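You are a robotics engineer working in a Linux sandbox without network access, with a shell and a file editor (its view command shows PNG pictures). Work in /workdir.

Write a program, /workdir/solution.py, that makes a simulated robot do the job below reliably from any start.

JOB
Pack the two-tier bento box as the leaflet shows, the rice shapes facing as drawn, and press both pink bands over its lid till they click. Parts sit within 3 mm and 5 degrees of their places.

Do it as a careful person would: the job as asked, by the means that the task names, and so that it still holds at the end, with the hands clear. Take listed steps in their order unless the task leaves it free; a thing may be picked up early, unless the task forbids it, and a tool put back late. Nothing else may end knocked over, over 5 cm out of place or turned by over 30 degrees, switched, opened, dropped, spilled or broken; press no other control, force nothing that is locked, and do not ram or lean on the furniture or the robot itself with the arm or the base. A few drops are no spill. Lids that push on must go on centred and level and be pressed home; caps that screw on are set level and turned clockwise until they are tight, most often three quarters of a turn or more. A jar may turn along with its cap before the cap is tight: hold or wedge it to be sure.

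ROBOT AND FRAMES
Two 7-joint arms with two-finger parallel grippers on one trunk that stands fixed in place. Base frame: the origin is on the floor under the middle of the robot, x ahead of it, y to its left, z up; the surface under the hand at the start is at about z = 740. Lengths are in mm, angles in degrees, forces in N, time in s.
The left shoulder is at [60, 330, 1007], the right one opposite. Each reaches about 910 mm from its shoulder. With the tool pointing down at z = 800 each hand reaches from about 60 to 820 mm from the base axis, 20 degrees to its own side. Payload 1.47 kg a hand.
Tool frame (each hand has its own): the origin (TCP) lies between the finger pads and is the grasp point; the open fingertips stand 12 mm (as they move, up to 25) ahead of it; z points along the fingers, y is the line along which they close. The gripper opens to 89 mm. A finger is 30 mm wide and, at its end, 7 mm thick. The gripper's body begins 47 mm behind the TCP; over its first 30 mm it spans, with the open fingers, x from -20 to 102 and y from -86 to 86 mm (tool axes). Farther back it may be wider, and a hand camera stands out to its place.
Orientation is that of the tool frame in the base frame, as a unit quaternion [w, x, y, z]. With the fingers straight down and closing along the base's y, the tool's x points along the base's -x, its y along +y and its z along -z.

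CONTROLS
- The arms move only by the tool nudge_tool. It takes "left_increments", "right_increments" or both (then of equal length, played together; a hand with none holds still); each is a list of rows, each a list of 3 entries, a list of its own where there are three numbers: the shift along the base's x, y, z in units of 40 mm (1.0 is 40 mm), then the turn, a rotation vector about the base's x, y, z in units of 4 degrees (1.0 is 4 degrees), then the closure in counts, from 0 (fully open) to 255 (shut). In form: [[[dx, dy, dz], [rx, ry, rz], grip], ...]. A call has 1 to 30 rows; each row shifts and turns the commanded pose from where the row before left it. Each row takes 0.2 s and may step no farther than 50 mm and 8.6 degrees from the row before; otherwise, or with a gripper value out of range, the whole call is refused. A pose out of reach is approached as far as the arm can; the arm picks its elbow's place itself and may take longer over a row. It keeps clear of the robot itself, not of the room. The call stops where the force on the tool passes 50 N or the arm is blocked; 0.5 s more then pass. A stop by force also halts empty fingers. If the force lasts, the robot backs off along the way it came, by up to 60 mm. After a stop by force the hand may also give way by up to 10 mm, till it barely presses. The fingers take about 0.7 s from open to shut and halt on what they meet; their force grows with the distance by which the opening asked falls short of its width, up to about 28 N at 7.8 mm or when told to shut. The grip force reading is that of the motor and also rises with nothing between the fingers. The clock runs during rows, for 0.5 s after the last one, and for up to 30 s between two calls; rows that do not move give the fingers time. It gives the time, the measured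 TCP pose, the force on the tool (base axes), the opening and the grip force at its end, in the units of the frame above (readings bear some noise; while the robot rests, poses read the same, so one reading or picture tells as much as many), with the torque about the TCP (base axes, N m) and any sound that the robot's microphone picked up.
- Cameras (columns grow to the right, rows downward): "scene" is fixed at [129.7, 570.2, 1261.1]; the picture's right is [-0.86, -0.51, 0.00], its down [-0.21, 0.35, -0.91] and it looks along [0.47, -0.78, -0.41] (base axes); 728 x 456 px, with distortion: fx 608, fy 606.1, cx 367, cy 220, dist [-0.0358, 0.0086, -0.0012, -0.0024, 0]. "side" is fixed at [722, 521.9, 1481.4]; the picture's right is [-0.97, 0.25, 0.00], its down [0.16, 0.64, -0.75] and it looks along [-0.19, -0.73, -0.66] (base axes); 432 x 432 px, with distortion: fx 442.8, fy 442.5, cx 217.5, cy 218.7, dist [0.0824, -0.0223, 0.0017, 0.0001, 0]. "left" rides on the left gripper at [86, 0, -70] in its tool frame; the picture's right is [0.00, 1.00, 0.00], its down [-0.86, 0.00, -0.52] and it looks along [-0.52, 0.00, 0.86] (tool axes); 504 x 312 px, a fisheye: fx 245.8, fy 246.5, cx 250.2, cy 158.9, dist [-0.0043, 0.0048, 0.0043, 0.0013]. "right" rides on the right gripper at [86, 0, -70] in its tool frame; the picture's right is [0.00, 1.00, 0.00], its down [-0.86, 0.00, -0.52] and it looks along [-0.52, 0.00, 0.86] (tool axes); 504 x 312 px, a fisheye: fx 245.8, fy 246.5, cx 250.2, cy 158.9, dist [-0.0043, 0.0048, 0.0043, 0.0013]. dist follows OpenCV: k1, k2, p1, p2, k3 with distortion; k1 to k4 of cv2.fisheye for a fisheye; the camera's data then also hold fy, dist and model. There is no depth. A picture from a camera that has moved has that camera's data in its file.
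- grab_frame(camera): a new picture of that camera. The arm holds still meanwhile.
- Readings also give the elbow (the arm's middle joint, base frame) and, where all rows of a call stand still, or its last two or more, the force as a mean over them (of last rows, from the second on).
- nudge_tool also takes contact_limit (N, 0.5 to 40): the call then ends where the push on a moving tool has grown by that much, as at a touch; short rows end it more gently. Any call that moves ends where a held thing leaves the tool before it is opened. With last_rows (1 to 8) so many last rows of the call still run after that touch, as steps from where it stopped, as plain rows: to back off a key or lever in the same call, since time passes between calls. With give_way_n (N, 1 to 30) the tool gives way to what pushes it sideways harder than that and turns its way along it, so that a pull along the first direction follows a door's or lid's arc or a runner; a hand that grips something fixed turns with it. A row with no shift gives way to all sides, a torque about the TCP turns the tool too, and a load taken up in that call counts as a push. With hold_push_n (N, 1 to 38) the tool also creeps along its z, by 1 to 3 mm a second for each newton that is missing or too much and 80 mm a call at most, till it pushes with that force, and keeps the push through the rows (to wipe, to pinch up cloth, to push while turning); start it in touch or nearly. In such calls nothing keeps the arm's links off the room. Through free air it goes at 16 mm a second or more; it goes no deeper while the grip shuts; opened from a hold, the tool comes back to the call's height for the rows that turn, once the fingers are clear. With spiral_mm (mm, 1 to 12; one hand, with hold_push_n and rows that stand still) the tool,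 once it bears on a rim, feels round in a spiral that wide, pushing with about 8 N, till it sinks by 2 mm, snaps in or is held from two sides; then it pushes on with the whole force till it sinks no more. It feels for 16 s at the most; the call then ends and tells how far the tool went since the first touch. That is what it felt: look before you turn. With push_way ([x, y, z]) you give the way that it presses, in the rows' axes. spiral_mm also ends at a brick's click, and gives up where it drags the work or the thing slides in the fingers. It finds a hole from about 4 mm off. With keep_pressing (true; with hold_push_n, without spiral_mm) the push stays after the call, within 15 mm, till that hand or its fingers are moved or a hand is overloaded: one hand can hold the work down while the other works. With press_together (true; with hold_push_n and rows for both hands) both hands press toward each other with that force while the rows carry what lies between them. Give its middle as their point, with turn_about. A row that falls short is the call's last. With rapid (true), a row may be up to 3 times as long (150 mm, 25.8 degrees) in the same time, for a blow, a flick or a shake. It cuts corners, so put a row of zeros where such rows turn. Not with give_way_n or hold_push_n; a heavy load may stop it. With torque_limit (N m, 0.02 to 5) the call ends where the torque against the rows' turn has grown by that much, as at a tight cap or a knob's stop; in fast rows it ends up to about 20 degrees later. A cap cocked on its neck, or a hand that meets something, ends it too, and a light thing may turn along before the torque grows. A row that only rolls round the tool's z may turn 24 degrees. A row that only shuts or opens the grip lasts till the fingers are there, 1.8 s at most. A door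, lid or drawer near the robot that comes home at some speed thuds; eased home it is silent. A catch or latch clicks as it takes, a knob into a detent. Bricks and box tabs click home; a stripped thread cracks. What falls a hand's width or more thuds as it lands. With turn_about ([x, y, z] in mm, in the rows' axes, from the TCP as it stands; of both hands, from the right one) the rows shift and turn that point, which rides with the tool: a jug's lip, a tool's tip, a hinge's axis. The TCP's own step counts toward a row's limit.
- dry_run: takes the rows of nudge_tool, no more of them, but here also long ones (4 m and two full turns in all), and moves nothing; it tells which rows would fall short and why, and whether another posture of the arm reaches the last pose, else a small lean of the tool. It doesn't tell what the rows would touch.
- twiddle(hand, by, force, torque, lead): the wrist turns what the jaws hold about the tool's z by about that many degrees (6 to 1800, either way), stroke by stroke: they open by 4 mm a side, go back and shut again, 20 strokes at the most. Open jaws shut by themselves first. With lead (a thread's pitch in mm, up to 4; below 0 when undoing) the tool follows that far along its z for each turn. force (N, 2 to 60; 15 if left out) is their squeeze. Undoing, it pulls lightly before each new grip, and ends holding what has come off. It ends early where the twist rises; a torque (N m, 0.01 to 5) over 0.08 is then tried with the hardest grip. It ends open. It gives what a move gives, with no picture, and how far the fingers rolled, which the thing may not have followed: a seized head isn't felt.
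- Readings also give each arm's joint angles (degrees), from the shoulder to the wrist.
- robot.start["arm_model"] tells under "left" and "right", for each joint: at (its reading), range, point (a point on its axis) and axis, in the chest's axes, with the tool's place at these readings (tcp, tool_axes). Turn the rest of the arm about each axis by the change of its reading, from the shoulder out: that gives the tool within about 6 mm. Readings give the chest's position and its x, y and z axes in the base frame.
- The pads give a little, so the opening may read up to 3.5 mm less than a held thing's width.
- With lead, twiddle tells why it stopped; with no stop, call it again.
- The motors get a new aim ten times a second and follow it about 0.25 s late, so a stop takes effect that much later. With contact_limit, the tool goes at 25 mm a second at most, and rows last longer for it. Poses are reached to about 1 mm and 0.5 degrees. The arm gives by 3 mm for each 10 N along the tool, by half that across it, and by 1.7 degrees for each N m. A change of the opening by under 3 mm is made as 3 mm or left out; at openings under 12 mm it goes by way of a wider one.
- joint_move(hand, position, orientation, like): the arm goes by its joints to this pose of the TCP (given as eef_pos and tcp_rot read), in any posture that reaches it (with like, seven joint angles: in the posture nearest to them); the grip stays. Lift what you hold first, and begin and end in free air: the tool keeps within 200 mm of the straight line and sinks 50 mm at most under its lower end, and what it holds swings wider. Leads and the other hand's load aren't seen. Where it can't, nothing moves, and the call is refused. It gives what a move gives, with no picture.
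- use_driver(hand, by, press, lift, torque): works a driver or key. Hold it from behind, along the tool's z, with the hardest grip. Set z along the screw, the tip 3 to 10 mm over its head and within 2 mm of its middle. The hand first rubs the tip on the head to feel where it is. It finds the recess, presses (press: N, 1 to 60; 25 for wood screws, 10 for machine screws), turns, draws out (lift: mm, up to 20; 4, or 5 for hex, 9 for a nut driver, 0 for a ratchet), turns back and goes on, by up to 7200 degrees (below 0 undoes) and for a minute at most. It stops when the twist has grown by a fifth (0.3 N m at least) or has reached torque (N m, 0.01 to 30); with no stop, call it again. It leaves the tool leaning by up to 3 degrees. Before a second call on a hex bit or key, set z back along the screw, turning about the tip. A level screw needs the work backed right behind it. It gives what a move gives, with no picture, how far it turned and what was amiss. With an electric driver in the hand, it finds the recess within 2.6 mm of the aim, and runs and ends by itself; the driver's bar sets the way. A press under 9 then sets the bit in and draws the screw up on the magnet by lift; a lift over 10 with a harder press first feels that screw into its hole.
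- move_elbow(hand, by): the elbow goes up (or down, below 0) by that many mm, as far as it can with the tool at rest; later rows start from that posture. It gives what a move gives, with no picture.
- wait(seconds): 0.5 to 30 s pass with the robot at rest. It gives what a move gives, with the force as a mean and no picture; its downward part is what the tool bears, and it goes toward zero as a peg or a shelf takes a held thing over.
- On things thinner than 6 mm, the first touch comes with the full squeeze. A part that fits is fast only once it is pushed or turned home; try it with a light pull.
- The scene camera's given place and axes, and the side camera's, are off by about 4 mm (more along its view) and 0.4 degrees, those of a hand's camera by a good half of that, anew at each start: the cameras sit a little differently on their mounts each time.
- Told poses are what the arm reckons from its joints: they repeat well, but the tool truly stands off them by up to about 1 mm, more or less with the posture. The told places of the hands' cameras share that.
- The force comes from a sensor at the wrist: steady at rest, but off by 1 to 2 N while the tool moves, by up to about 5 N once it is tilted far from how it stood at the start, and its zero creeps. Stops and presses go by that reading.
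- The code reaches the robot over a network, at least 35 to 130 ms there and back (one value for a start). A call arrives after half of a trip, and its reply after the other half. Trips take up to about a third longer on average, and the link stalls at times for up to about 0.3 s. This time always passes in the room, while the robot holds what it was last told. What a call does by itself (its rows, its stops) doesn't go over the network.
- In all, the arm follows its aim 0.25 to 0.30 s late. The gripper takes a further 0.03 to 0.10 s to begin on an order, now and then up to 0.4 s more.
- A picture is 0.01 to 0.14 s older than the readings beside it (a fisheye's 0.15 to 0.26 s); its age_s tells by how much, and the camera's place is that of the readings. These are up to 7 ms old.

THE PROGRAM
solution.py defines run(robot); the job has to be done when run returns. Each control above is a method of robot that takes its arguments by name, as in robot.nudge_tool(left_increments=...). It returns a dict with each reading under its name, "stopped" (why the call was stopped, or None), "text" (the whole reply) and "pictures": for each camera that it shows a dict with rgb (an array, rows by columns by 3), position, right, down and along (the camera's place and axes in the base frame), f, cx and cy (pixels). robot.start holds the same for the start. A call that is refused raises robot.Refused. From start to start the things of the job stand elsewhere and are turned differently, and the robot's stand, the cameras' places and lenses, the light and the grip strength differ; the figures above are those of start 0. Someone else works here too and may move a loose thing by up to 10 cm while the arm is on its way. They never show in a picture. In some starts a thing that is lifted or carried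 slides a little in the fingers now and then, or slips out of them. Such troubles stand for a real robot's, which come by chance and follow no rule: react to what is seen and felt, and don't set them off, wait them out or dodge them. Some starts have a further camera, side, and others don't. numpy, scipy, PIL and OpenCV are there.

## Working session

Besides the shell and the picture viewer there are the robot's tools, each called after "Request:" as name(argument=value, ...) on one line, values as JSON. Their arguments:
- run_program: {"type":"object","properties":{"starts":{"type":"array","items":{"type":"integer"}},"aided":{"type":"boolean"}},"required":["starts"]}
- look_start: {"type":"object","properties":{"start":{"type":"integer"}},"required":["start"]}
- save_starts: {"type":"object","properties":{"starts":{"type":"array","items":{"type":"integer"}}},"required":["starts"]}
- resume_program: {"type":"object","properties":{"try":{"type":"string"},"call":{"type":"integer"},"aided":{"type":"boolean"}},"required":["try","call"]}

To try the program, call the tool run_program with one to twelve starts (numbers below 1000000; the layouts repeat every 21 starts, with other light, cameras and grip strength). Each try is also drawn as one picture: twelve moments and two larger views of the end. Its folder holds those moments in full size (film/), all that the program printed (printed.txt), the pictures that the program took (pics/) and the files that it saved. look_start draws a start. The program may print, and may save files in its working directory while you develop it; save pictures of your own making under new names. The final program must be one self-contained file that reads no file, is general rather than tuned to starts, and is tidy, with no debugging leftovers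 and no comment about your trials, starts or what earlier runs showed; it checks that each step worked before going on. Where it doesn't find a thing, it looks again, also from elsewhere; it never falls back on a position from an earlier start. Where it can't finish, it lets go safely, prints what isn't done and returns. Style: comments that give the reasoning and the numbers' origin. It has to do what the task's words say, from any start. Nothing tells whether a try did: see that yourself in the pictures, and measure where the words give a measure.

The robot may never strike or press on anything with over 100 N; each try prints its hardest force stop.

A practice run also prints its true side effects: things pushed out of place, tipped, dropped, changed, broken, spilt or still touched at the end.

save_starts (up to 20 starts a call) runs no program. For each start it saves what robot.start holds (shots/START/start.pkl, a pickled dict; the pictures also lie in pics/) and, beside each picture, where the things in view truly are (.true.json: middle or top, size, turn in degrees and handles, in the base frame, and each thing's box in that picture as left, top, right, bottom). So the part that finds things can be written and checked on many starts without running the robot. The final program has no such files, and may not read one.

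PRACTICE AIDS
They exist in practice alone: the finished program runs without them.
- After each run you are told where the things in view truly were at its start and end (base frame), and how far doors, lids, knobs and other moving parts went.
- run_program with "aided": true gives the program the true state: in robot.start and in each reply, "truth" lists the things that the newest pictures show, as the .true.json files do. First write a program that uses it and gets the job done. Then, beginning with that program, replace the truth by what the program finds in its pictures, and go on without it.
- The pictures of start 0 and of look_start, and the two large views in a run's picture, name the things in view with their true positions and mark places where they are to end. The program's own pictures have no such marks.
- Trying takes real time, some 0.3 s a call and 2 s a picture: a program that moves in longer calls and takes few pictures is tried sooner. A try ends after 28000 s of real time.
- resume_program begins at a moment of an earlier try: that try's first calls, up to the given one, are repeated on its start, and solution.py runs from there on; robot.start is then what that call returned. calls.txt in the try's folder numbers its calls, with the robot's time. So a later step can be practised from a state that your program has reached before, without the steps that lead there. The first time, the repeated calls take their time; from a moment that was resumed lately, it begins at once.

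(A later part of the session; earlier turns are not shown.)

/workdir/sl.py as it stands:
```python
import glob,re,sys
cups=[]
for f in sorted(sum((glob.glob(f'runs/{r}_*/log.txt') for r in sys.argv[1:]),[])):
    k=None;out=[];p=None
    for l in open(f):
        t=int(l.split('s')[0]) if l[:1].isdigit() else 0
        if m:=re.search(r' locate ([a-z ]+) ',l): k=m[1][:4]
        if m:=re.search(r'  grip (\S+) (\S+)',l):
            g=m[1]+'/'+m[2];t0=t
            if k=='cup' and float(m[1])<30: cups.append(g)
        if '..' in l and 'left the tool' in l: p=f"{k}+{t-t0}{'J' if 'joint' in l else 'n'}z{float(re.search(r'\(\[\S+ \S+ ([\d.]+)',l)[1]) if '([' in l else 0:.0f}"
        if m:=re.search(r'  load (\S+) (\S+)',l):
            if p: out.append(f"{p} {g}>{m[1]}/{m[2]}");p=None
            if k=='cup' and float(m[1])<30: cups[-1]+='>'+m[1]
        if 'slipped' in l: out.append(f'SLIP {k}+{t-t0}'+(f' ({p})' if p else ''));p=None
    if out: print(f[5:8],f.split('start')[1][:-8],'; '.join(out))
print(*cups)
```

```bash
cd /workdir && cat src/z_dev.py && cat sim.py
```

```text
# ---- dev hooks
import time as _t, traceback as _tb, pickle as _pk
_K={'bento box':'box','bento lid':'lid','cherry tomato':'tomato','green divider':'divider','heart onigiri':'heart','meatball':'meatball','omelette roll':'roll','orange food cup':'cup','triangle onigiri':'triangle','upper bento tier':'tier','fish cake':'fish cake'}
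def _kind(n): return _K.get(n) or ('band' if 'band' in n else 'pot' if 'pot' in n or 'sauce' in n else n)
_S={'t':0,'truth':[],'n':0,'calls':0}
_L=open('log.txt','w')
def _log(*a): print(f"{_S['t']:.0f}s c{_S['calls']} p{_S['n']}",*a,file=_L,flush=True)
def _f(p): return f"{p[0,3]:.1f},{p[1,3]:.1f},{p[2,3]:.1f} y{yaw_of(p):.1f} t{tilt_of(p):.1f}"
def _tru(th):
    c=[t for t in _S['truth'] or [] if _kind(t['name'])==th.kind]
    if not c: return None
    m=th.middle if th.kind!='triangle' else carry(th.pose,np.array([0,4.1,13]))
    t=min(c,key=lambda t:np.linalg.norm(t['centre']-m)); return t
def _ts(th):
    t=_tru(th)
    if not t: return ''
    e=th.middle-t['centre']
    return f"| true {t['centre']} y{t['yaw']} t{t['tilt']} err {e.round(1)}"+(f" dy{wrap(yaw_of(th.pose)-t['yaw'],th.shape.repeat):.1f}" if th.shape.repeat else '')
class _R:
    def __init__(s,r): s.r=r;s.start=r.start;s.Refused=r.Refused
    def __getattr__(s,n):
        def g(**k):
            r=getattr(s.r,n)(**k);_S['calls']+=1;_S['t']=r.get('time_s',_S['t'])
            if n=='grab_frame': _S['n']+=1;_S['truth']=r.get('truth')
            if r.get('stopped') or r.get('heard'): _log('   ..',n,(r.get('stopped') or '').replace('; the commanded pose now lies on the row\'s line, as far along as the tool got','').replace('the force on the tool changed by as much as was asked','touch'),r.get('heard') or '',[ (r[h+'_eef_pos'],r[h+'_wrist_force']) for h in('left','right') if h+'_increments' in k or k.get('hand')==h])
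            return r
        return g
def _wrap(cls,name,pre=None,post=None):
    o=getattr(cls,name)
    def w(*a,**k):
        if pre: pre(*a,**k)
        r=o(*a,**k)
        if post: post(r,*a,**k)
        return r
    setattr(cls,name,w)
_fit=fit
def fit(*a,**k):
    r=_fit(*a,**k);_S['fit']=r;return r
def _m(): r=_S['fit'];return f"m{r.merit:.2f} e{r.edges:.2f} w{r.weakest:.2f}"
_fr=[]
def _frame(r,h): _fr.append({k:v for k,v in r.items() if k!='rgb'}|{'side':h.side,'joints':h.joints,'left':h.world.left,'n':_S['n'],'truth':_S['truth'],'mount':h.mount,'white':h.white,'things':[(t.kind,t.pose) for t in h.world.things],'wall':h.world.wall})
_wrap(Hand,'frame',post=_frame)
_wrap(World,'explain',post=lambda r,*a:_S.__setitem__('ex',r))
_wrap(Job,'survey',post=lambda r,j:_log('survey wall',j.world.wall,'leaf',j.world.things[0].pose[:2,3],' '.join(f"{t.kind}:{t.score:.2f}" for t in j.world.things[1:])))
_wrap(Job,'pack',pre=lambda j,s:_log('==',s.kind,s.place))
_wrap(Job,'locate',post=lambda r,j,t:_log(' locate',t.kind,_f(t.pose),f"m{_S['ex'].merit:.2f}",_ts(t)))
_wrap(Job,'set_aside',pre=lambda j,t,*a:_log(' ASIDE',t.kind))
_wrap(Job,'make_room',pre=lambda j,t,*a:_log(' ROOM',t.kind))
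_wrap(Job,'take',pre=lambda j,c:_log(' take',c.hand.side,_f(c.thing.pose@inverse(c.held)@DOWN),np.array(c.jaws)))
_wrap(Hand,'grasp',pre=lambda h,t,*a:_log('  hover',_f(t.pose),_m(),_ts(t)),post=lambda r,h,*a:_log('  grip',h.opening,h.squeeze,h.force))
_wrap(Job,'check_load',pre=lambda j:j.hand.load and _S.get('ln')!=_S['n'] and (_S.__setitem__('ln',_S['n']) or _log('  load',j.hand.opening,j.hand.squeeze,_ts(j.hand.load) if j.plan.release is not None else '')))
def _press(h,o=Hand.press):
    n=h.nudge;t=[];p=h.tool[:3,3].copy()
    def w(*a,**k): r=n(*a,**k);t.append(f"{h.tool[:3,3]-p}{h.force.round()}");return r
    h.nudge=w;r=o(h);del h.nudge;_log('  PRESS',r,*t[1::2][-6:],t[-2]);return r
Hand.press=_press
_wrap(Hand,'shut',post=lambda r,h,w:h.squeeze<1.2 and w!=24 and _log('  weak',w,h.opening,h.squeeze))
_wrap(Job,'measure_stack',post=lambda r,j,h,p:_log('  stack','' if r else 'MOVED',_f(h.pose),_m(),_ts(h)))
_wrap(Job,'let_go',pre=lambda j,*a:_log('  release',_f(j.hand.tool@j.hand.held),j.hand.force,j.hand.squeeze))
def _err(r,j,s,h,t):
    a,b=_tru(h),_tru(t);x=''
    if a and b: x=f"true {(turn(z=-yaw_of(h.pose))[:3,:3]@(np.array(b['centre'])-a['centre']-(t.kind=='triangle')*4.1*turn(z=b['yaw'])[:3,1]))[:2]-s.place[:2]} y{b['yaw']-a['yaw']} t{b['tilt']} z{b['foot_top_z'][0]}"
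    _log('  RESULT',t.kind,r,_f(inverse(h.pose@shift(*s.place))@t.pose),_m() if t.kind not in BALLS else f"mo{_S['mo'][-1]:.2f}",x)
_wrap(Job,'inspect',post=lambda r,j,s,h:_err(r,j,s,h,j.done[s]))
_wrap(Job,'press_home',post=lambda r,j,t:_log(' FEEL',t.kind,r,_ts(t)))
_wrap(Job,'is_reversed',post=lambda r,j,t,w:_log(' REVERSED',t.kind,r,np.round(_S.pop('face',[]),3).tolist(),_ts(t)))
_mo=mottle
def mottle(*a): r=_mo(*a);_S['mo']=[r];return r
def _rec(f):
    def g(*a): r=f(*a);_S.setdefault('face',[]).append(r);return r
    return g
rings,roughness=_rec(rings),_rec(roughness)
_wrap(Job,'drag',pre=lambda j,t,g:_log(' DRAG',t.kind))
_o=Setback.__init__
def _sb(s,*a): _o(s,*a);_log(' SETBACK',a[0][:60],_m() if 'fit' in _S else '')
Setback.__init__=_sb
np.set_printoptions(precision=1,suppress=True,linewidth=200)
def _ends(j):
    if not _S['truth'] or _S.get('ends') or len(j.done)<len(STEPS): return
    _S['ends']=1;b=j.stack[0];seen={};H=j.hand
    for s,d in itertools.product((-1,1),(70,100,130)):
        g=shift(b.pose[0,3],b.pose[1,3]+s*d,910)@turn(z=90*s)@turn(y=0)@DOWN
        for g in g,shift(y=-s*d*2+s*40)@g:
            if H.route(g): H.travel(g);H.frame();seen.update({(t['name'],tuple(t['centre'])):t for t in _S['truth']})
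    B=next(t for t in seen.values() if t['name']=='bento box')
    for t in seen.values():
        if _kind(t['name']) in('band','pot','fish cake'): _log(' ENDS',t['name'],turn(z=-yaw_of(b.pose))[:3,:3]@(np.array(t['centre'])-B['centre']),t['yaw']-B['yaw'],t['tilt'])
_wrap(Job,'finish',pre=_ends)
_run=run
DRILL=None
def _drop(j,lean,h):
    H=j.hand;t=H.load;x,y,_=j.world.clear_places(t,(450,-200),np.eye(4))[0]
    j.plan.step=None
    for yaw in range(0,360,45):
        g=shift(x,y,TABLE+h)@turn(z=yaw)@turn(*lean)@inverse(H.held)
        if H.route(g): H.travel(g);break
    t.traces.insert(0,t.pose);w=j.plan.jaws;H.open(w.wide);H.shut(w.grip);_log(' FORCED',t.kind)
    try: j.recover()
    except Setback: pass
def _drill(robot):
    j=Job(robot);j.persist(j.survey);j.persist(j.bring_box);box=j.stack[0];rng=np.random.default_rng(int(abs(j.hands[0].mount[0,3])*1e3))
    for what in DRILL:
        kind=what.rstrip('!');s=next(s for s in STEPS if s.kind==kind);s=s._replace(holder='box',place=(*s.place[:2],s.place[2]+{'box':0,'tier':39,'lid':84}[s.holder]));_log('==',what)
        try:
            if what[-1]=='!':
                t=j.world.of(kind)[0];t.fallen=True;j.is_reversed=lambda *a:j.__dict__.pop('is_reversed') and True
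            else:
                j.persist(j.fetch,s,box);_drop(j,(0,25) if kind in('divider','band') else 50*unit(rng.normal(size=2)),25 if kind=='divider' else 60)
            def get():
                j.resume_carry()
                if not j.hand.load: j.fetch(s,box)
            j.persist(get);t=j.plan.thing;j.persist(lambda:j.hand.load and j.put_down(j.plan.origin));t.fallen=False;t.passed_over=9
            j.picture_of(t.middle,200);_log(' DRILL',kind,_ts(t))
        except Setback: _log(' DRILL FAILED',kind)
    j.persist(j.finish)
def run(robot):
    t0=_t.time()
    import threading,os,sys
    def bark():
        _log('WATCHDOG',''.join(_tb.format_stack(sys._current_frames()[me]))[-1500:]);_pk.dump(_fr,open('frames.pkl','wb'));os._exit(1)
    me=threading.get_ident();dog=threading.Timer(4200,bark);dog.daemon=True;dog.start()
    try: (_drill if DRILL else _run)(_R(robot))
    except Exception: _log(_tb.format_exc()[-900:]);print('CRASH',_tb.format_exc()[-100:])
    dog.cancel();_pk.dump(_fr,open('frames.pkl','wb'))
    print(f"end {_S['t']:.0f}s calls {_S['calls']} pics {_S['n']} real {_t.time()-t0:.0f}")
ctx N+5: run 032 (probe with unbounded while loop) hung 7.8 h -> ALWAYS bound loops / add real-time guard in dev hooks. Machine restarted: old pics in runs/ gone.
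runs 033/034: joint_move never refuses empty-handed (but near q6~-13 may land 45deg from like); LOADED it refuses load tilt >~60deg per move or passing wrist singularity (q6=-13,|q5|=90). Dividers lean 18deg in rack. 
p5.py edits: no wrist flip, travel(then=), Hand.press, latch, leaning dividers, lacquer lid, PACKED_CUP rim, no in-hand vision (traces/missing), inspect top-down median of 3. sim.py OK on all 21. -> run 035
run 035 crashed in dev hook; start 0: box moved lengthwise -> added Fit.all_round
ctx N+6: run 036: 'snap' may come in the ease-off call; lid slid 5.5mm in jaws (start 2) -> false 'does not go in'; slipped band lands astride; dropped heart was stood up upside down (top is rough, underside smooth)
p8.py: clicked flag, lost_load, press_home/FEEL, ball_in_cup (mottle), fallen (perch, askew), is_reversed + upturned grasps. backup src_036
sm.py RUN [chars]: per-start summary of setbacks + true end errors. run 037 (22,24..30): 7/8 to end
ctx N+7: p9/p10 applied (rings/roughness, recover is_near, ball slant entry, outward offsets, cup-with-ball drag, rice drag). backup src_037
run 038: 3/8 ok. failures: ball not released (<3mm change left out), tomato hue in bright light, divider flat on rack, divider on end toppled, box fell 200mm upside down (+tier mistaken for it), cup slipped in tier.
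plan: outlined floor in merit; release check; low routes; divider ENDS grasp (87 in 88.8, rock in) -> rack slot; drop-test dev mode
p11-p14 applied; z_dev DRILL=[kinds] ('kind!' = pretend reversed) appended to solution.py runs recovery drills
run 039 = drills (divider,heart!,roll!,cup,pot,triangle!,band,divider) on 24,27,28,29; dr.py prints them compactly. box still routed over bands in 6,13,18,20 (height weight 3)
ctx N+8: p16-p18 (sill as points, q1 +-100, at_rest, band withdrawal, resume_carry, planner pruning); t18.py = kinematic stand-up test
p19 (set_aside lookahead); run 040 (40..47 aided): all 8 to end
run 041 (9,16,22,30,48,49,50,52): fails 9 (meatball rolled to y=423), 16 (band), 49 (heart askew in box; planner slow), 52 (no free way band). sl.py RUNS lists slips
# kinematic test of the planner on all layouts, perception replaced by the survey's poses
import sys,pickle,time,numpy as np,traceback
import bento
from bento import *
np.set_printoptions(precision=0,suppress=True,linewidth=200)
WORLDS=pickle.load(open('worlds.pkl','rb'))
class Kin:
    class Refused(Exception): pass
    def __init__(s,st):
        s.start=pickle.load(open(f'shots/{st}/start.pkl','rb'));s.r={k:v for k,v in s.start.items() if k!='pictures'};s.t=0;s.notes=[]
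    def pose(s,h):
        w,*x=s.r[h+'_tcp_rot'];p=shift(*s.r[h+'_eef_pos']);p[:3,:3]=Rotation.from_quat([*x,w]).as_matrix();return p
    def put(s,h,p,like):
        J,_=postures(h,p)
        if len(J):
            D=J-like;d=np.maximum(np.abs(D[:,[1,3,4,5,6]]).max(1),np.abs(D[:,0]+D[:,2]));s.r[h+'_joint angles']=J[d.argmin()]
            if d.min()>25: s.notes.append(f'jump{d.min():.0f}:{[f.name for f in traceback.extract_stack() if f.name not in ("w","go","move")][-5:-4]}{like}{J[d.argmin()]}')
        else: s.notes.append('unreach')
        x,y,z,w=Rotation.from_matrix(p[:3,:3]).as_quat();s.r[h+'_tcp_rot']=[w,x,y,z];s.r[h+'_eef_pos']=p[:3,3]
    def nudge_tool(s,**k):
        for h in('left','right'):
            if h+'_increments' in k:
                p=s.pose(h)
                for d,r,g in k[h+'_increments']: p=shift(*np.array(d)*40)@about(p[:3,3],turn(*np.array(r)*4))@p;s.t+=.2
                s.put(h,p,np.array(s.r[h+'_joint angles']));c,w=zip(*COUNTS[::-1]);s.r[h+'_grip_width']=float(np.interp(g,c,w))
        s.t+=.6;return dict(s.r,stopped=None,heard='snap' if 'hold_push_n' in k else None)
    def joint_move(s,hand,position,orientation,like):
        s.t+=1+np.abs(np.array(like)-s.r[hand+'_joint angles']).max()/50
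        s.r[hand+'_eef_pos'],s.r[hand+'_tcp_rot'],s.r[hand+'_joint angles']=position,orientation,like;return dict(s.r,stopped=None)
    def wait(s,seconds): s.t+=seconds;return dict(s.r,stopped=None)
bento.ball_in_cup=lambda t,p:t.pose
bento.fit=lambda t,start,*a,**k:Fit(start,1,99,1,1)
World.explain=lambda s,t,*a:Fit(t.pose,1,99,1,1)
World.refine=lambda s,t,*a,**k:Fit(t.pose,1,99,1,1)
Hand.look=lambda h:View(h.lens,h.tool,h.opening,h.mount)
_g=Hand.grasp
def g(h,t,jaws,held): h.open(jaws.grip);h.opening=h.robot.r[h.side+'_grip_width']=jaws.width;h.load,h.held,h.gripped=t,held,jaws.width;h.squeeze=h.robot.r[h.side+'_grasp_force']=5
Hand.grasp=g
Job.check_load=lambda j:None
Hand.press=lambda h:True
OUT=[]
def wrapm(c,n,f):
    o=getattr(c,n)
    def w(*a,**k): f(*a,**k);return o(*a,**k)
    setattr(c,n,w)
wrapm(Job,'take',lambda j,p:OUT.append((p.thing.kind[:4] if p.release is not None else '*'+p.thing.kind[:4].upper())+p.hand.side[0].upper()*(p.release is None)+(f'{tilt_of(p.thing.pose@inverse(p.held)@DOWN):.0f}/{tilt_of(p.goal@inverse(p.held)@DOWN):.0f}' if p.release is None else '')))
wrapm(Job,'make_room',lambda j,t,*a:OUT.append('ROOM'))
_o=Setback.__init__
def _sb(s,*a): _o(s,*a);OUT.append(f'[{a[0]}:{[f.name for f in traceback.extract_stack() if f.name!='w'][-4:-2]}]')
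Setback.__init__=_sb
0 and wrapm(Hand,"swing",lambda h,j,t:h.load and (t@h.held)[2,3]>TABLE+(135 if h.load.kind not in("box","tier","band","lid") else 99 if h.load.kind in("box","tier") else 185) and OUT.append(f"[{h.load.kind[:4]}^{(t@h.held)[2,3]-TABLE:.0f}]"))
def make(st):
    R=Kin(st);j=Job(R);W=j.world;T,W.wall,W.left=WORLDS[st];W.things=[Thing(k,p) for k,p in T];W.floor=TABLE;W.sill.pose=shift(y=W.wall)
    D=W.of('divider')
    for d in D: d.pose[2,3]=748
    if not W.of('rack'): W.things.append(Thing('rack',shift(*np.mean([d.pose[:2,3] for d in D],0),TABLE)@turn(z=yaw_of(D[0].pose))))
    W.mark_left()
    for h in j.hands: R.joint_move(h.side,REST[h.side][:3,3],[1,0,0,0],postures(h.side,REST[h.side])[0][0]);R.put(h.side,REST[h.side],h.posture(REST[h.side])[0] if h.posture(REST[h.side]) else 0);h.read(R.r);h.aim=h.tool;h.settle()
    R.notes=[]
    return R,j
def one(st):
    OUT.clear();R,j=make(st);t0=time.time()
    try:
        j.persist(j.bring_box)
        for s in STEPS: j.persist(j.pack,s)
        j.hand.park()
    except Setback as e: OUT.append('FAIL')
    o=[x for x in OUT if x[0] in'*[RF'];o=[x for i,x in enumerate(o) if i==0 or x!=o[i-1]]
    print(st,f'{R.t:.0f}s real{time.time()-t0:.0f} box',j.world.of('box')[0].pose[:2,3],' '.join(o),R.notes,flush=True)
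if __name__=='__main__':
    from multiprocessing import Pool
    with Pool(2) as p: p.map(one,[int(a) for a in sys.argv[1:]] or range(21),1)
```

```bash
cd /workdir && cat src/b_shapes.py
```

```text
# --------------------------------------------------------------------------------------- shapes
# Each part is a few convex pieces, with its origin in the middle of its foot. The sizes were
# measured on the parts with the hand cameras and the jaws.

def prism(circles, levels):
    """Corners of the hull of circles (x, y, radius), at levels (z, how far drawn in)."""
    angles = np.radians(np.arange(0, 360, 11.25))
    points = np.array([(x + max(r - inset, 0) * np.cos(a), y + max(r - inset, 0) * np.sin(a), z)
                       for x, y, r in circles for z, inset in levels for a in angles])
    flat = len(levels) == 1
    return points[ConvexHull(points[:, :2] if flat else points).vertices]


def slab(half_x, half_y, heights, round_by=0.0, x=0.0, y=0.0):
    corners = [(x + i * (half_x - round_by), y + j * (half_y - round_by), round_by)
               for i in (-1, 1) for j in (-1, 1)]
    return prism(corners, [(z, 0) for z in heights])


def lathe(profile):
    """A body of revolution from its (radius, z) pairs."""
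    return prism([(0, 0, 50)], [(z, 50 - r) for r, z in profile])


def ball(radius, middle):
    """A ball whose middle stands so high over its flat foot."""
    rise = np.linspace(np.arcsin(-middle / radius), np.pi / 2, 14)
    return lathe(zip(radius * np.cos(rise), middle + radius * np.sin(rise)))


def walls(foot, rim):
    """Floor and 4 mm walls of the box or the tier."""
    return ([slab(87, 48, (foot, foot + 4))]
            + [slab(2, 48, (foot, rim), x=85 * s) for s in (-1, 1)]
            + [slab(87, 2, (foot, rim), y=46 * s) for s in (-1, 1)])


def skin(corners, step):
    """Points about a step apart all over a convex piece."""
    points = [corners]
    for triangle in corners[ConvexHull(corners).simplices]:
        n = int(np.ptp(triangle, axis=0).max() * 1.5 / step) + 1
        i, j = np.triu_indices(n + 1)
        points.append(np.stack([i, j - i, n - j], 1) / n @ triangle)
    points = np.vstack(points)
    return points[np.unique(np.round(points / step), axis=0, return_index=True)[1]]


LYING, FLAT, OVER = turn(x=90), turn(y=90), turn(y=180)


class Shape:
    """looks: (colour, piece) pairs whose outlines show in a picture. solids: what is in the way.
    section: the height at which the part is searched for. repeat: the turn after which it looks
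    the same, 0 if it is round. sides: the turns that lay it on each side that it may fall on."""

    def __init__(self, looks, section, repeat, solids=None, sides=(), step=2.0):
        self.looks, self.section, self.repeat, self.sides = looks, section, repeat, sides
        self.solids = solids or [piece for _, piece in looks]
        self.bounds = np.array([(piece.min(0), piece.max(0)) for piece in self.solids])
        self.corners = np.vstack(self.solids)
        self.skin = np.vstack([skin(piece, step) for piece in self.solids])
        self.height = self.corners[:, 2].max()
        self.middle = np.array([0, 0, self.height / 2])
        self.radius = np.linalg.norm(self.corners[:, :2], axis=1).max()
        self.symmetries = [turn(z=yaw) for yaw in range(0, 360, repeat or 15)]
        self.upside_down = shift(z=self.height) @ OVER


RICE_LEVELS = [(0, 2.5), (1, .7), (3, 0), (23, 0), (25.2, .8), (26.2, 2.5)]
# The leaflet leans back by 30 degrees, and others stand in line with it. The origin is its
# lower right corner.
LEAFLETS = np.array([(x, y, z) for y in (0, 900) for x, z in ((0, 0), (150, 260), (170, 0))], float)

SHAPES = {
    'leaflets': Shape([], 0, 360, [LEAFLETS], step=7),
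    # The window sill, with its origin on the floor at the wall.
    'sill': Shape([], 0, 360, [slab(250, 31, (999, 1033), x=250, y=31)], step=7),
    'tray': Shape([('slate', slab(160, 87, (0, 9), 14))], 9, 180, step=4),
    'box': Shape([('red', slab(83.2, 45, (44,), 3))], 44, 180,
                 walls(0, 45) + [slab(11, 54, (1, 8), x=55 * s) for s in (-1, 1)]),
    'tier': Shape([('red', slab(83.2, 45, (50,), 3))], 50, 180, walls(6, 51) + [slab(82, 43, (0, 6))]),
    'lid': Shape([('red', slab(23.5, 6.7, (15, 36.3), 1.5)), ('lacquer', slab(87, 48, (11.5,), 6.5))], 30, 180,
                 [slab(24, 7, (14, 39)), slab(87, 48, (0, 15))]),
    'band': Shape([('pink', slab(11, 53, (92, 100)))]
                  + [('pink', slab(11, 2, (0, 92), y=51 * s)) for s in (-1, 1)], 96, 180, sides=[FLAT]),
    'divider': Shape([('green', slab(2, 43.5, (0, 33)))], 28, 180, sides=[FLAT]),
    'rack': Shape([], 0, 180, [slab(85, 32, (0, 8)), slab(85, 32, (8, 17))]),
    # Two lobes and a tip; the tip points along -y.
    'heart': Shape([('rose', prism([(10.3 * s, 8.3, 12), (0, -15.7, 4.7)], RICE_LEVELS)) for s in (-1, 1)],
                   16, 360, sides=[LYING @ turn(z=roll) for roll in (-50.6, 50.6, 180)]),
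    # The origin is under its red dot, and one corner points along +y.
    'triangle': Shape([('white', prism([(-14.2, -8.2, 8.5), (14.2, -8.2, 8.5), (0, 16.4, 8.5)], RICE_LEVELS)),
                       ('red', lathe([(5, 26), (5, 26.4)]))], 16, 120, sides=[LYING]),
    # Against the table, the cup's pale rim hardly shows.
    'cup': Shape([('orange', lathe([(14.7, 0), (19.6, 20)]))], 15, 0, [lathe([(14.7, 0), (20.2, 20)])], [turn(x=75)]),
    'roll': Shape([('yellow', lathe([(16.5, 0), (17.6, 1.2), (17.6, 24.6), (16.5, 25.8)]))], 16, 0, sides=[LYING]),
    'pot': Shape([('blue', lathe([(14.7, 18), (14.7, 27), (13.7, 28)])), ('sauce', lathe([(12, 0), (12, 18)]))],
                 22, 0, sides=[turn(x=82)]),
    'fish cake': Shape([('white', lathe([(16, 0), (16.9, 1), (16.9, 19), (16, 20)]))], 15, 0, sides=[LYING]),
    'tomato': Shape([('tomato', ball(12.9, 12))], 13, 0),
    'meatball': Shape([('brown', ball(13.2, 12.3))], 13, 0),
}
# Against the tier's red lining only the cup's bright rim stands out.
PACKED_CUP = Shape([('rim', lathe([(20.2, 20)]))], 20, 0, SHAPES['cup'].solids)
# A divider is also the same upside down.
SHAPES['divider'].symmetries += [shift(z=33) @ turn(x=180), shift(z=33) @ turn(y=180)]
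BALLS = ('tomato', 'meatball')
# These have the same outline either way up.
SLICES = ('heart', 'triangle', 'roll', 'fish cake')
FOOD = ('cup', 'pot') + SLICES + BALLS


class Thing:
    def __init__(self, kind, pose):
        self.kind, self.shape, self.pose = kind, SHAPES[kind], pose
        self.score = 0.0
        # Pictures taken since it last moved.
        self.pictures = []
        # The carries that were begun on it where it stands.
        self.tried = []
        # How often no hand could take it.
        self.passed_over = 0
        # Whether it was found in the same place twice running.
        self.steady = False
        # Whether it has gone missing, and the poses at which it may have left the hand.
        self.missing, self.traces = False, []
        # Whether it has ever fallen, so that it may be any way up and on top of anything.
        self.fallen = False
        # Whether it may not be down on its seat.
        self.unseated = False
        # Parts that sit in it without play, and so help to measure it.
        self.riders = []
        self.skinned = None, None

    @property
    def skin(self):
        """Points all over it, and their lowest and highest coordinates."""
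        if self.skinned[0] is not self.pose:
            points = carry(self.pose, self.shape.skin)
            self.skinned = self.pose, (points, points.min(0), points.max(0))
        return self.skinned[1]

    @property
    def middle(self):
        return carry(self.pose, self.shape.middle)


# ---------------------------------------------------------------------------------- the gripper

def tip_ahead(opening):
    """How far the fingertips stand ahead of the TCP: the fingers swing on 55 mm links."""
    return np.sqrt(55 ** 2 - (opening / 2 - 8.93) ** 2) - 29.94


@lru_cache(maxsize=None)
def hand_boxes(opening):
    """Low and high corners of boxes round the gripper, in the tool frame, as the other hand's
    camera shows it. The first eight are the fingers and their links."""
    pad, tip = opening / 2, tip_ahead(opening)
    finger = [((-15.5, pad, tip - 40), (15.5, pad + 7, tip)),
              ((-8, pad, tip - 42), (8, pad + 13.2, tip - 7.5)),
              ((-15, pad, tip - 64), (15, pad + 17, tip - 40)),
              ((-8, pad, -90), (8, 55 + .36 * opening, tip - 50))]
    mirrored = [((x0, -y1, z0), (x1, -y0, z1)) for (x0, y0, z0), (x1, y1, z1) in finger]
    body = [((-25, -53, -100), (31, 53, -47)), ((-38, -55, -180), (38, 55, -100)),
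            ((-40, -40, -303), (40, 40, -180)), ((-57, -17, -123), (-30, 17, -80))]
    camera = [((73, -15, -101), (112, 15, -63)), ((30, -6, -128), (85, 6, -85))]
    return np.array(finger + mirrored + body + camera)


def box_corners(boxes):
    pick = np.array(list(itertools.product((0, 1), repeat=3)))
    return boxes[:, pick, np.arange(3)]
```

```bash
cd /workdir && cp -r src src_041 && cat runs/*/log.txt runs/*/printed.txt 2>/dev/null | grep -a -o "\.\. \(nudge_tool\|joint_move\) [a-zA-Z ,;']*" | sort | uniq -c | sort -rn | head -20; cat runs/*/printed.txt | grep -a -i -o ".\{0,60\}\(short\|reach\|blocked\).\{0,80\}" | sort | uniq -c | sort -rn | head -8; grep -n "def ball_in_cup" -A32 src/c_camera.py; python sl.py 040 041 | tail -50
```

```text
    510 .. nudge_tool stopped in row 
     50 .. nudge_tool  snap 
     25 .. joint_move stopped 
      2 .. joint_move  thud 
      1 {'stopped': None, 'text': 'right hand would fall short: row 3, 4 (row 3: joint 7 at its end (1 is at the shoulder); short by 0.0 mm an
      1 {'stopped': None, 'text': 'right hand would fall short: row 1 (row 1: joint 7 at its end (1 is at the shoulder); short by 90.0 mm and 
      1 its end (1 is at the shoulder); short by 0.0 mm and 30.0 degrees; another posture of the arm reaches the last pose)',
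      1 egrees about the base axes)', 'right hand would fall short': 'row 1 (row 1: joint 7 at its end (1 is at the shoulder); short by 90.0 mm an
      1 d 30.0 degrees; another posture of the arm reaches the last pose)', 'right hand would fall short': 'row 3, 4 (row 3: joint 7 at 
      1 d 0.0 degrees; no clear posture reaches the last pose from here; it does with the tool turned by [21.0, -21.0, 0.0] d
      1 1] w=29.6 gf=0.0 stopped in row 7 (right hand): the arm was blocked (hand on something outside); the commanded pose is now the measured one 
      1 0.0 degrees; no clear posture reaches the last pose from here; it does with the tool turned by [21.0, -21.0, 0.0] d
348:def ball_in_cup(thing, picture):
349-    """The pose of a ball in its cup, seen from above, or None. Cup and ball are of much the same
350-    colour, but an empty cup is plain (a mottle of up to 0.1, a ball's 0.2 and more), and the ball's edge
351-    mirrors the cup's rim as a thin bright ring."""
352-    middle = thing.pose @ shift(z=13)
353-    if mottle(picture, middle, .4, 5) < .145:
354-        return None
355-    angles, centres = np.radians(np.arange(0, 360, 6)), np.mgrid[-5.5:5.6:.25, -5.5:5.6:.25, :1].reshape(3, -1).T
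356-    circle = np.c_[np.cos(angles), np.sin(angles), 0 * angles]
357-    inner, ring, outer = (shades(picture, carry(middle, centres[:, None] + (thing.shape.radius + more) * circle))
358-                          for more in (-1, .2, 1.4))
359-    ridge = (np.clip(ring - inner, -.3, .3) + np.clip(ring - outer, -.3, .3)).mean(1)
360-    return thing.pose @ shift(*centres[ridge.argmax()])
361-
362-
363-def uncertainty(thing, view, others):
364-    """By how many mm a fit of a standing thing may err in a view. Points are good to 1.5 px each,
365-    but the thing's height and all its edges may also be off together, by 0.7 mm."""
366-    known = np.diag(np.array([4, 4, .7, 4, .7]) ** -2.0)
367-    for _, points, normals in visible_outline(thing, thing.pose, view, others):
368-        lever = np.cross(points - thing.middle, normals)[:, 2] / 70
369-        scale = view.lens['f'] / np.linalg.norm(points - view.eye, axis=1) / 1.5
370-        rows = np.c_[normals, lever, np.ones(len(points))] * scale[:, None]
371-        known = known + rows.T @ rows
372-    return np.sqrt(np.diag(inverse(known))[[0, 1, 3]].sum())
040 40 tria+0nz776 39.9/3.7>39.9/3.6; meat+1nz784 22.5/2.4>22.5/2.4; roll+46nz773 33.2/1.3>33.2/1.2
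040 41 toma+39nz790 22.1/1.6>22.1/1.4
040 43 roll+62nz779 33.2/2.0>33.2/1.2
040 44 tria+1nz788 40.0/1.3>40.0/1.3
040 45 roll+1nz786 33.2/1.6>33.2/1.2; fish+35nz778 31.2/1.9>31.2/2.3
040 46 tria+43nz782 39.6/1.9>39.6/1.5; SLIP toma+17 (toma+16nz834)
041 16 divi+2nz849 4.0/25.8>0.0/22.2; SLIP divi+5; SLIP pot+17 (pot+16nz845); band+4Jz1001 22.1/27.5>0.0/22.4; SLIP band+7
041 22 toma+70nz781 22.0/2.1>22.0/1.2
041 30 SLIP meat+17; toma+34nz781 22.0/2.7>22.0/2.7; pot+8Jz823 29.6/18.0>26.8/0.0; SLIP pot+11; lid+6Jz900 48.1/28.0>0.0/21.9; SLIP lid+9
041 49 hear+40nz775 43.2/1.6>43.2/1.2; hear+5Jz836 39.7/4.2>38.0/0.1; SLIP hear+8; tria+38nz773 39.7/2.4>39.7/2.4
041 50 tria+137nz774 40.5/3.9>40.5/3.3; meat+0nz793 22.8/1.9>22.8/2.6; roll+50nz783 32.9/1.3>32.9/2.3; fish+6Jz904 31.2/1.9>30.4/0.0; SLIP fish+9
041 52 divi+3nz849 3.9/25.8>0.0/22.6; SLIP divi+6; meat+5Jz896 22.8/3.3>21.6/0.1; SLIP meat+8; SLIP band+11 (band+10nz954)
041 9 box+2nz850 3.9/26.0>0.0/22.4; SLIP box+5; meat+6Jz899 23.1/2.6>22.1/0.0; SLIP meat+10
23.9/0.1>23.9 23.5/0.1>23.5 24.1/0.0>24.1 24.1/0.0>23.5 23.9/0.1>23.9 23.7/0.0>23.7 23.1/0.0>23.1 24.0/0.0>24.0 23.6/0.1>23.6 23.2/0.0>23.2 24.3/0.1>24.3 23.9/0.1>23.9 24.0/0.1>24.0 23.5/0.1>23.5 24.0/0.0>24.0 24.0/0.0>24.0 24.4/0.1>24.4 23.6/0.1>24.0 24.5/0.0>24.5 24.0/0.1>24.0 23.6/0.0>23.6 23.2/0.1>23.2 24.4/0.1>24.1 23.7/0.0>24.1 23.7/0.0>23.7 24.3/0.1>24.3 23.9/0.1>23.9 24.3/0.0>24.3 24.0/0.1>24.0 23.7/0.1>23.7 23.1/0.1>23.1
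```

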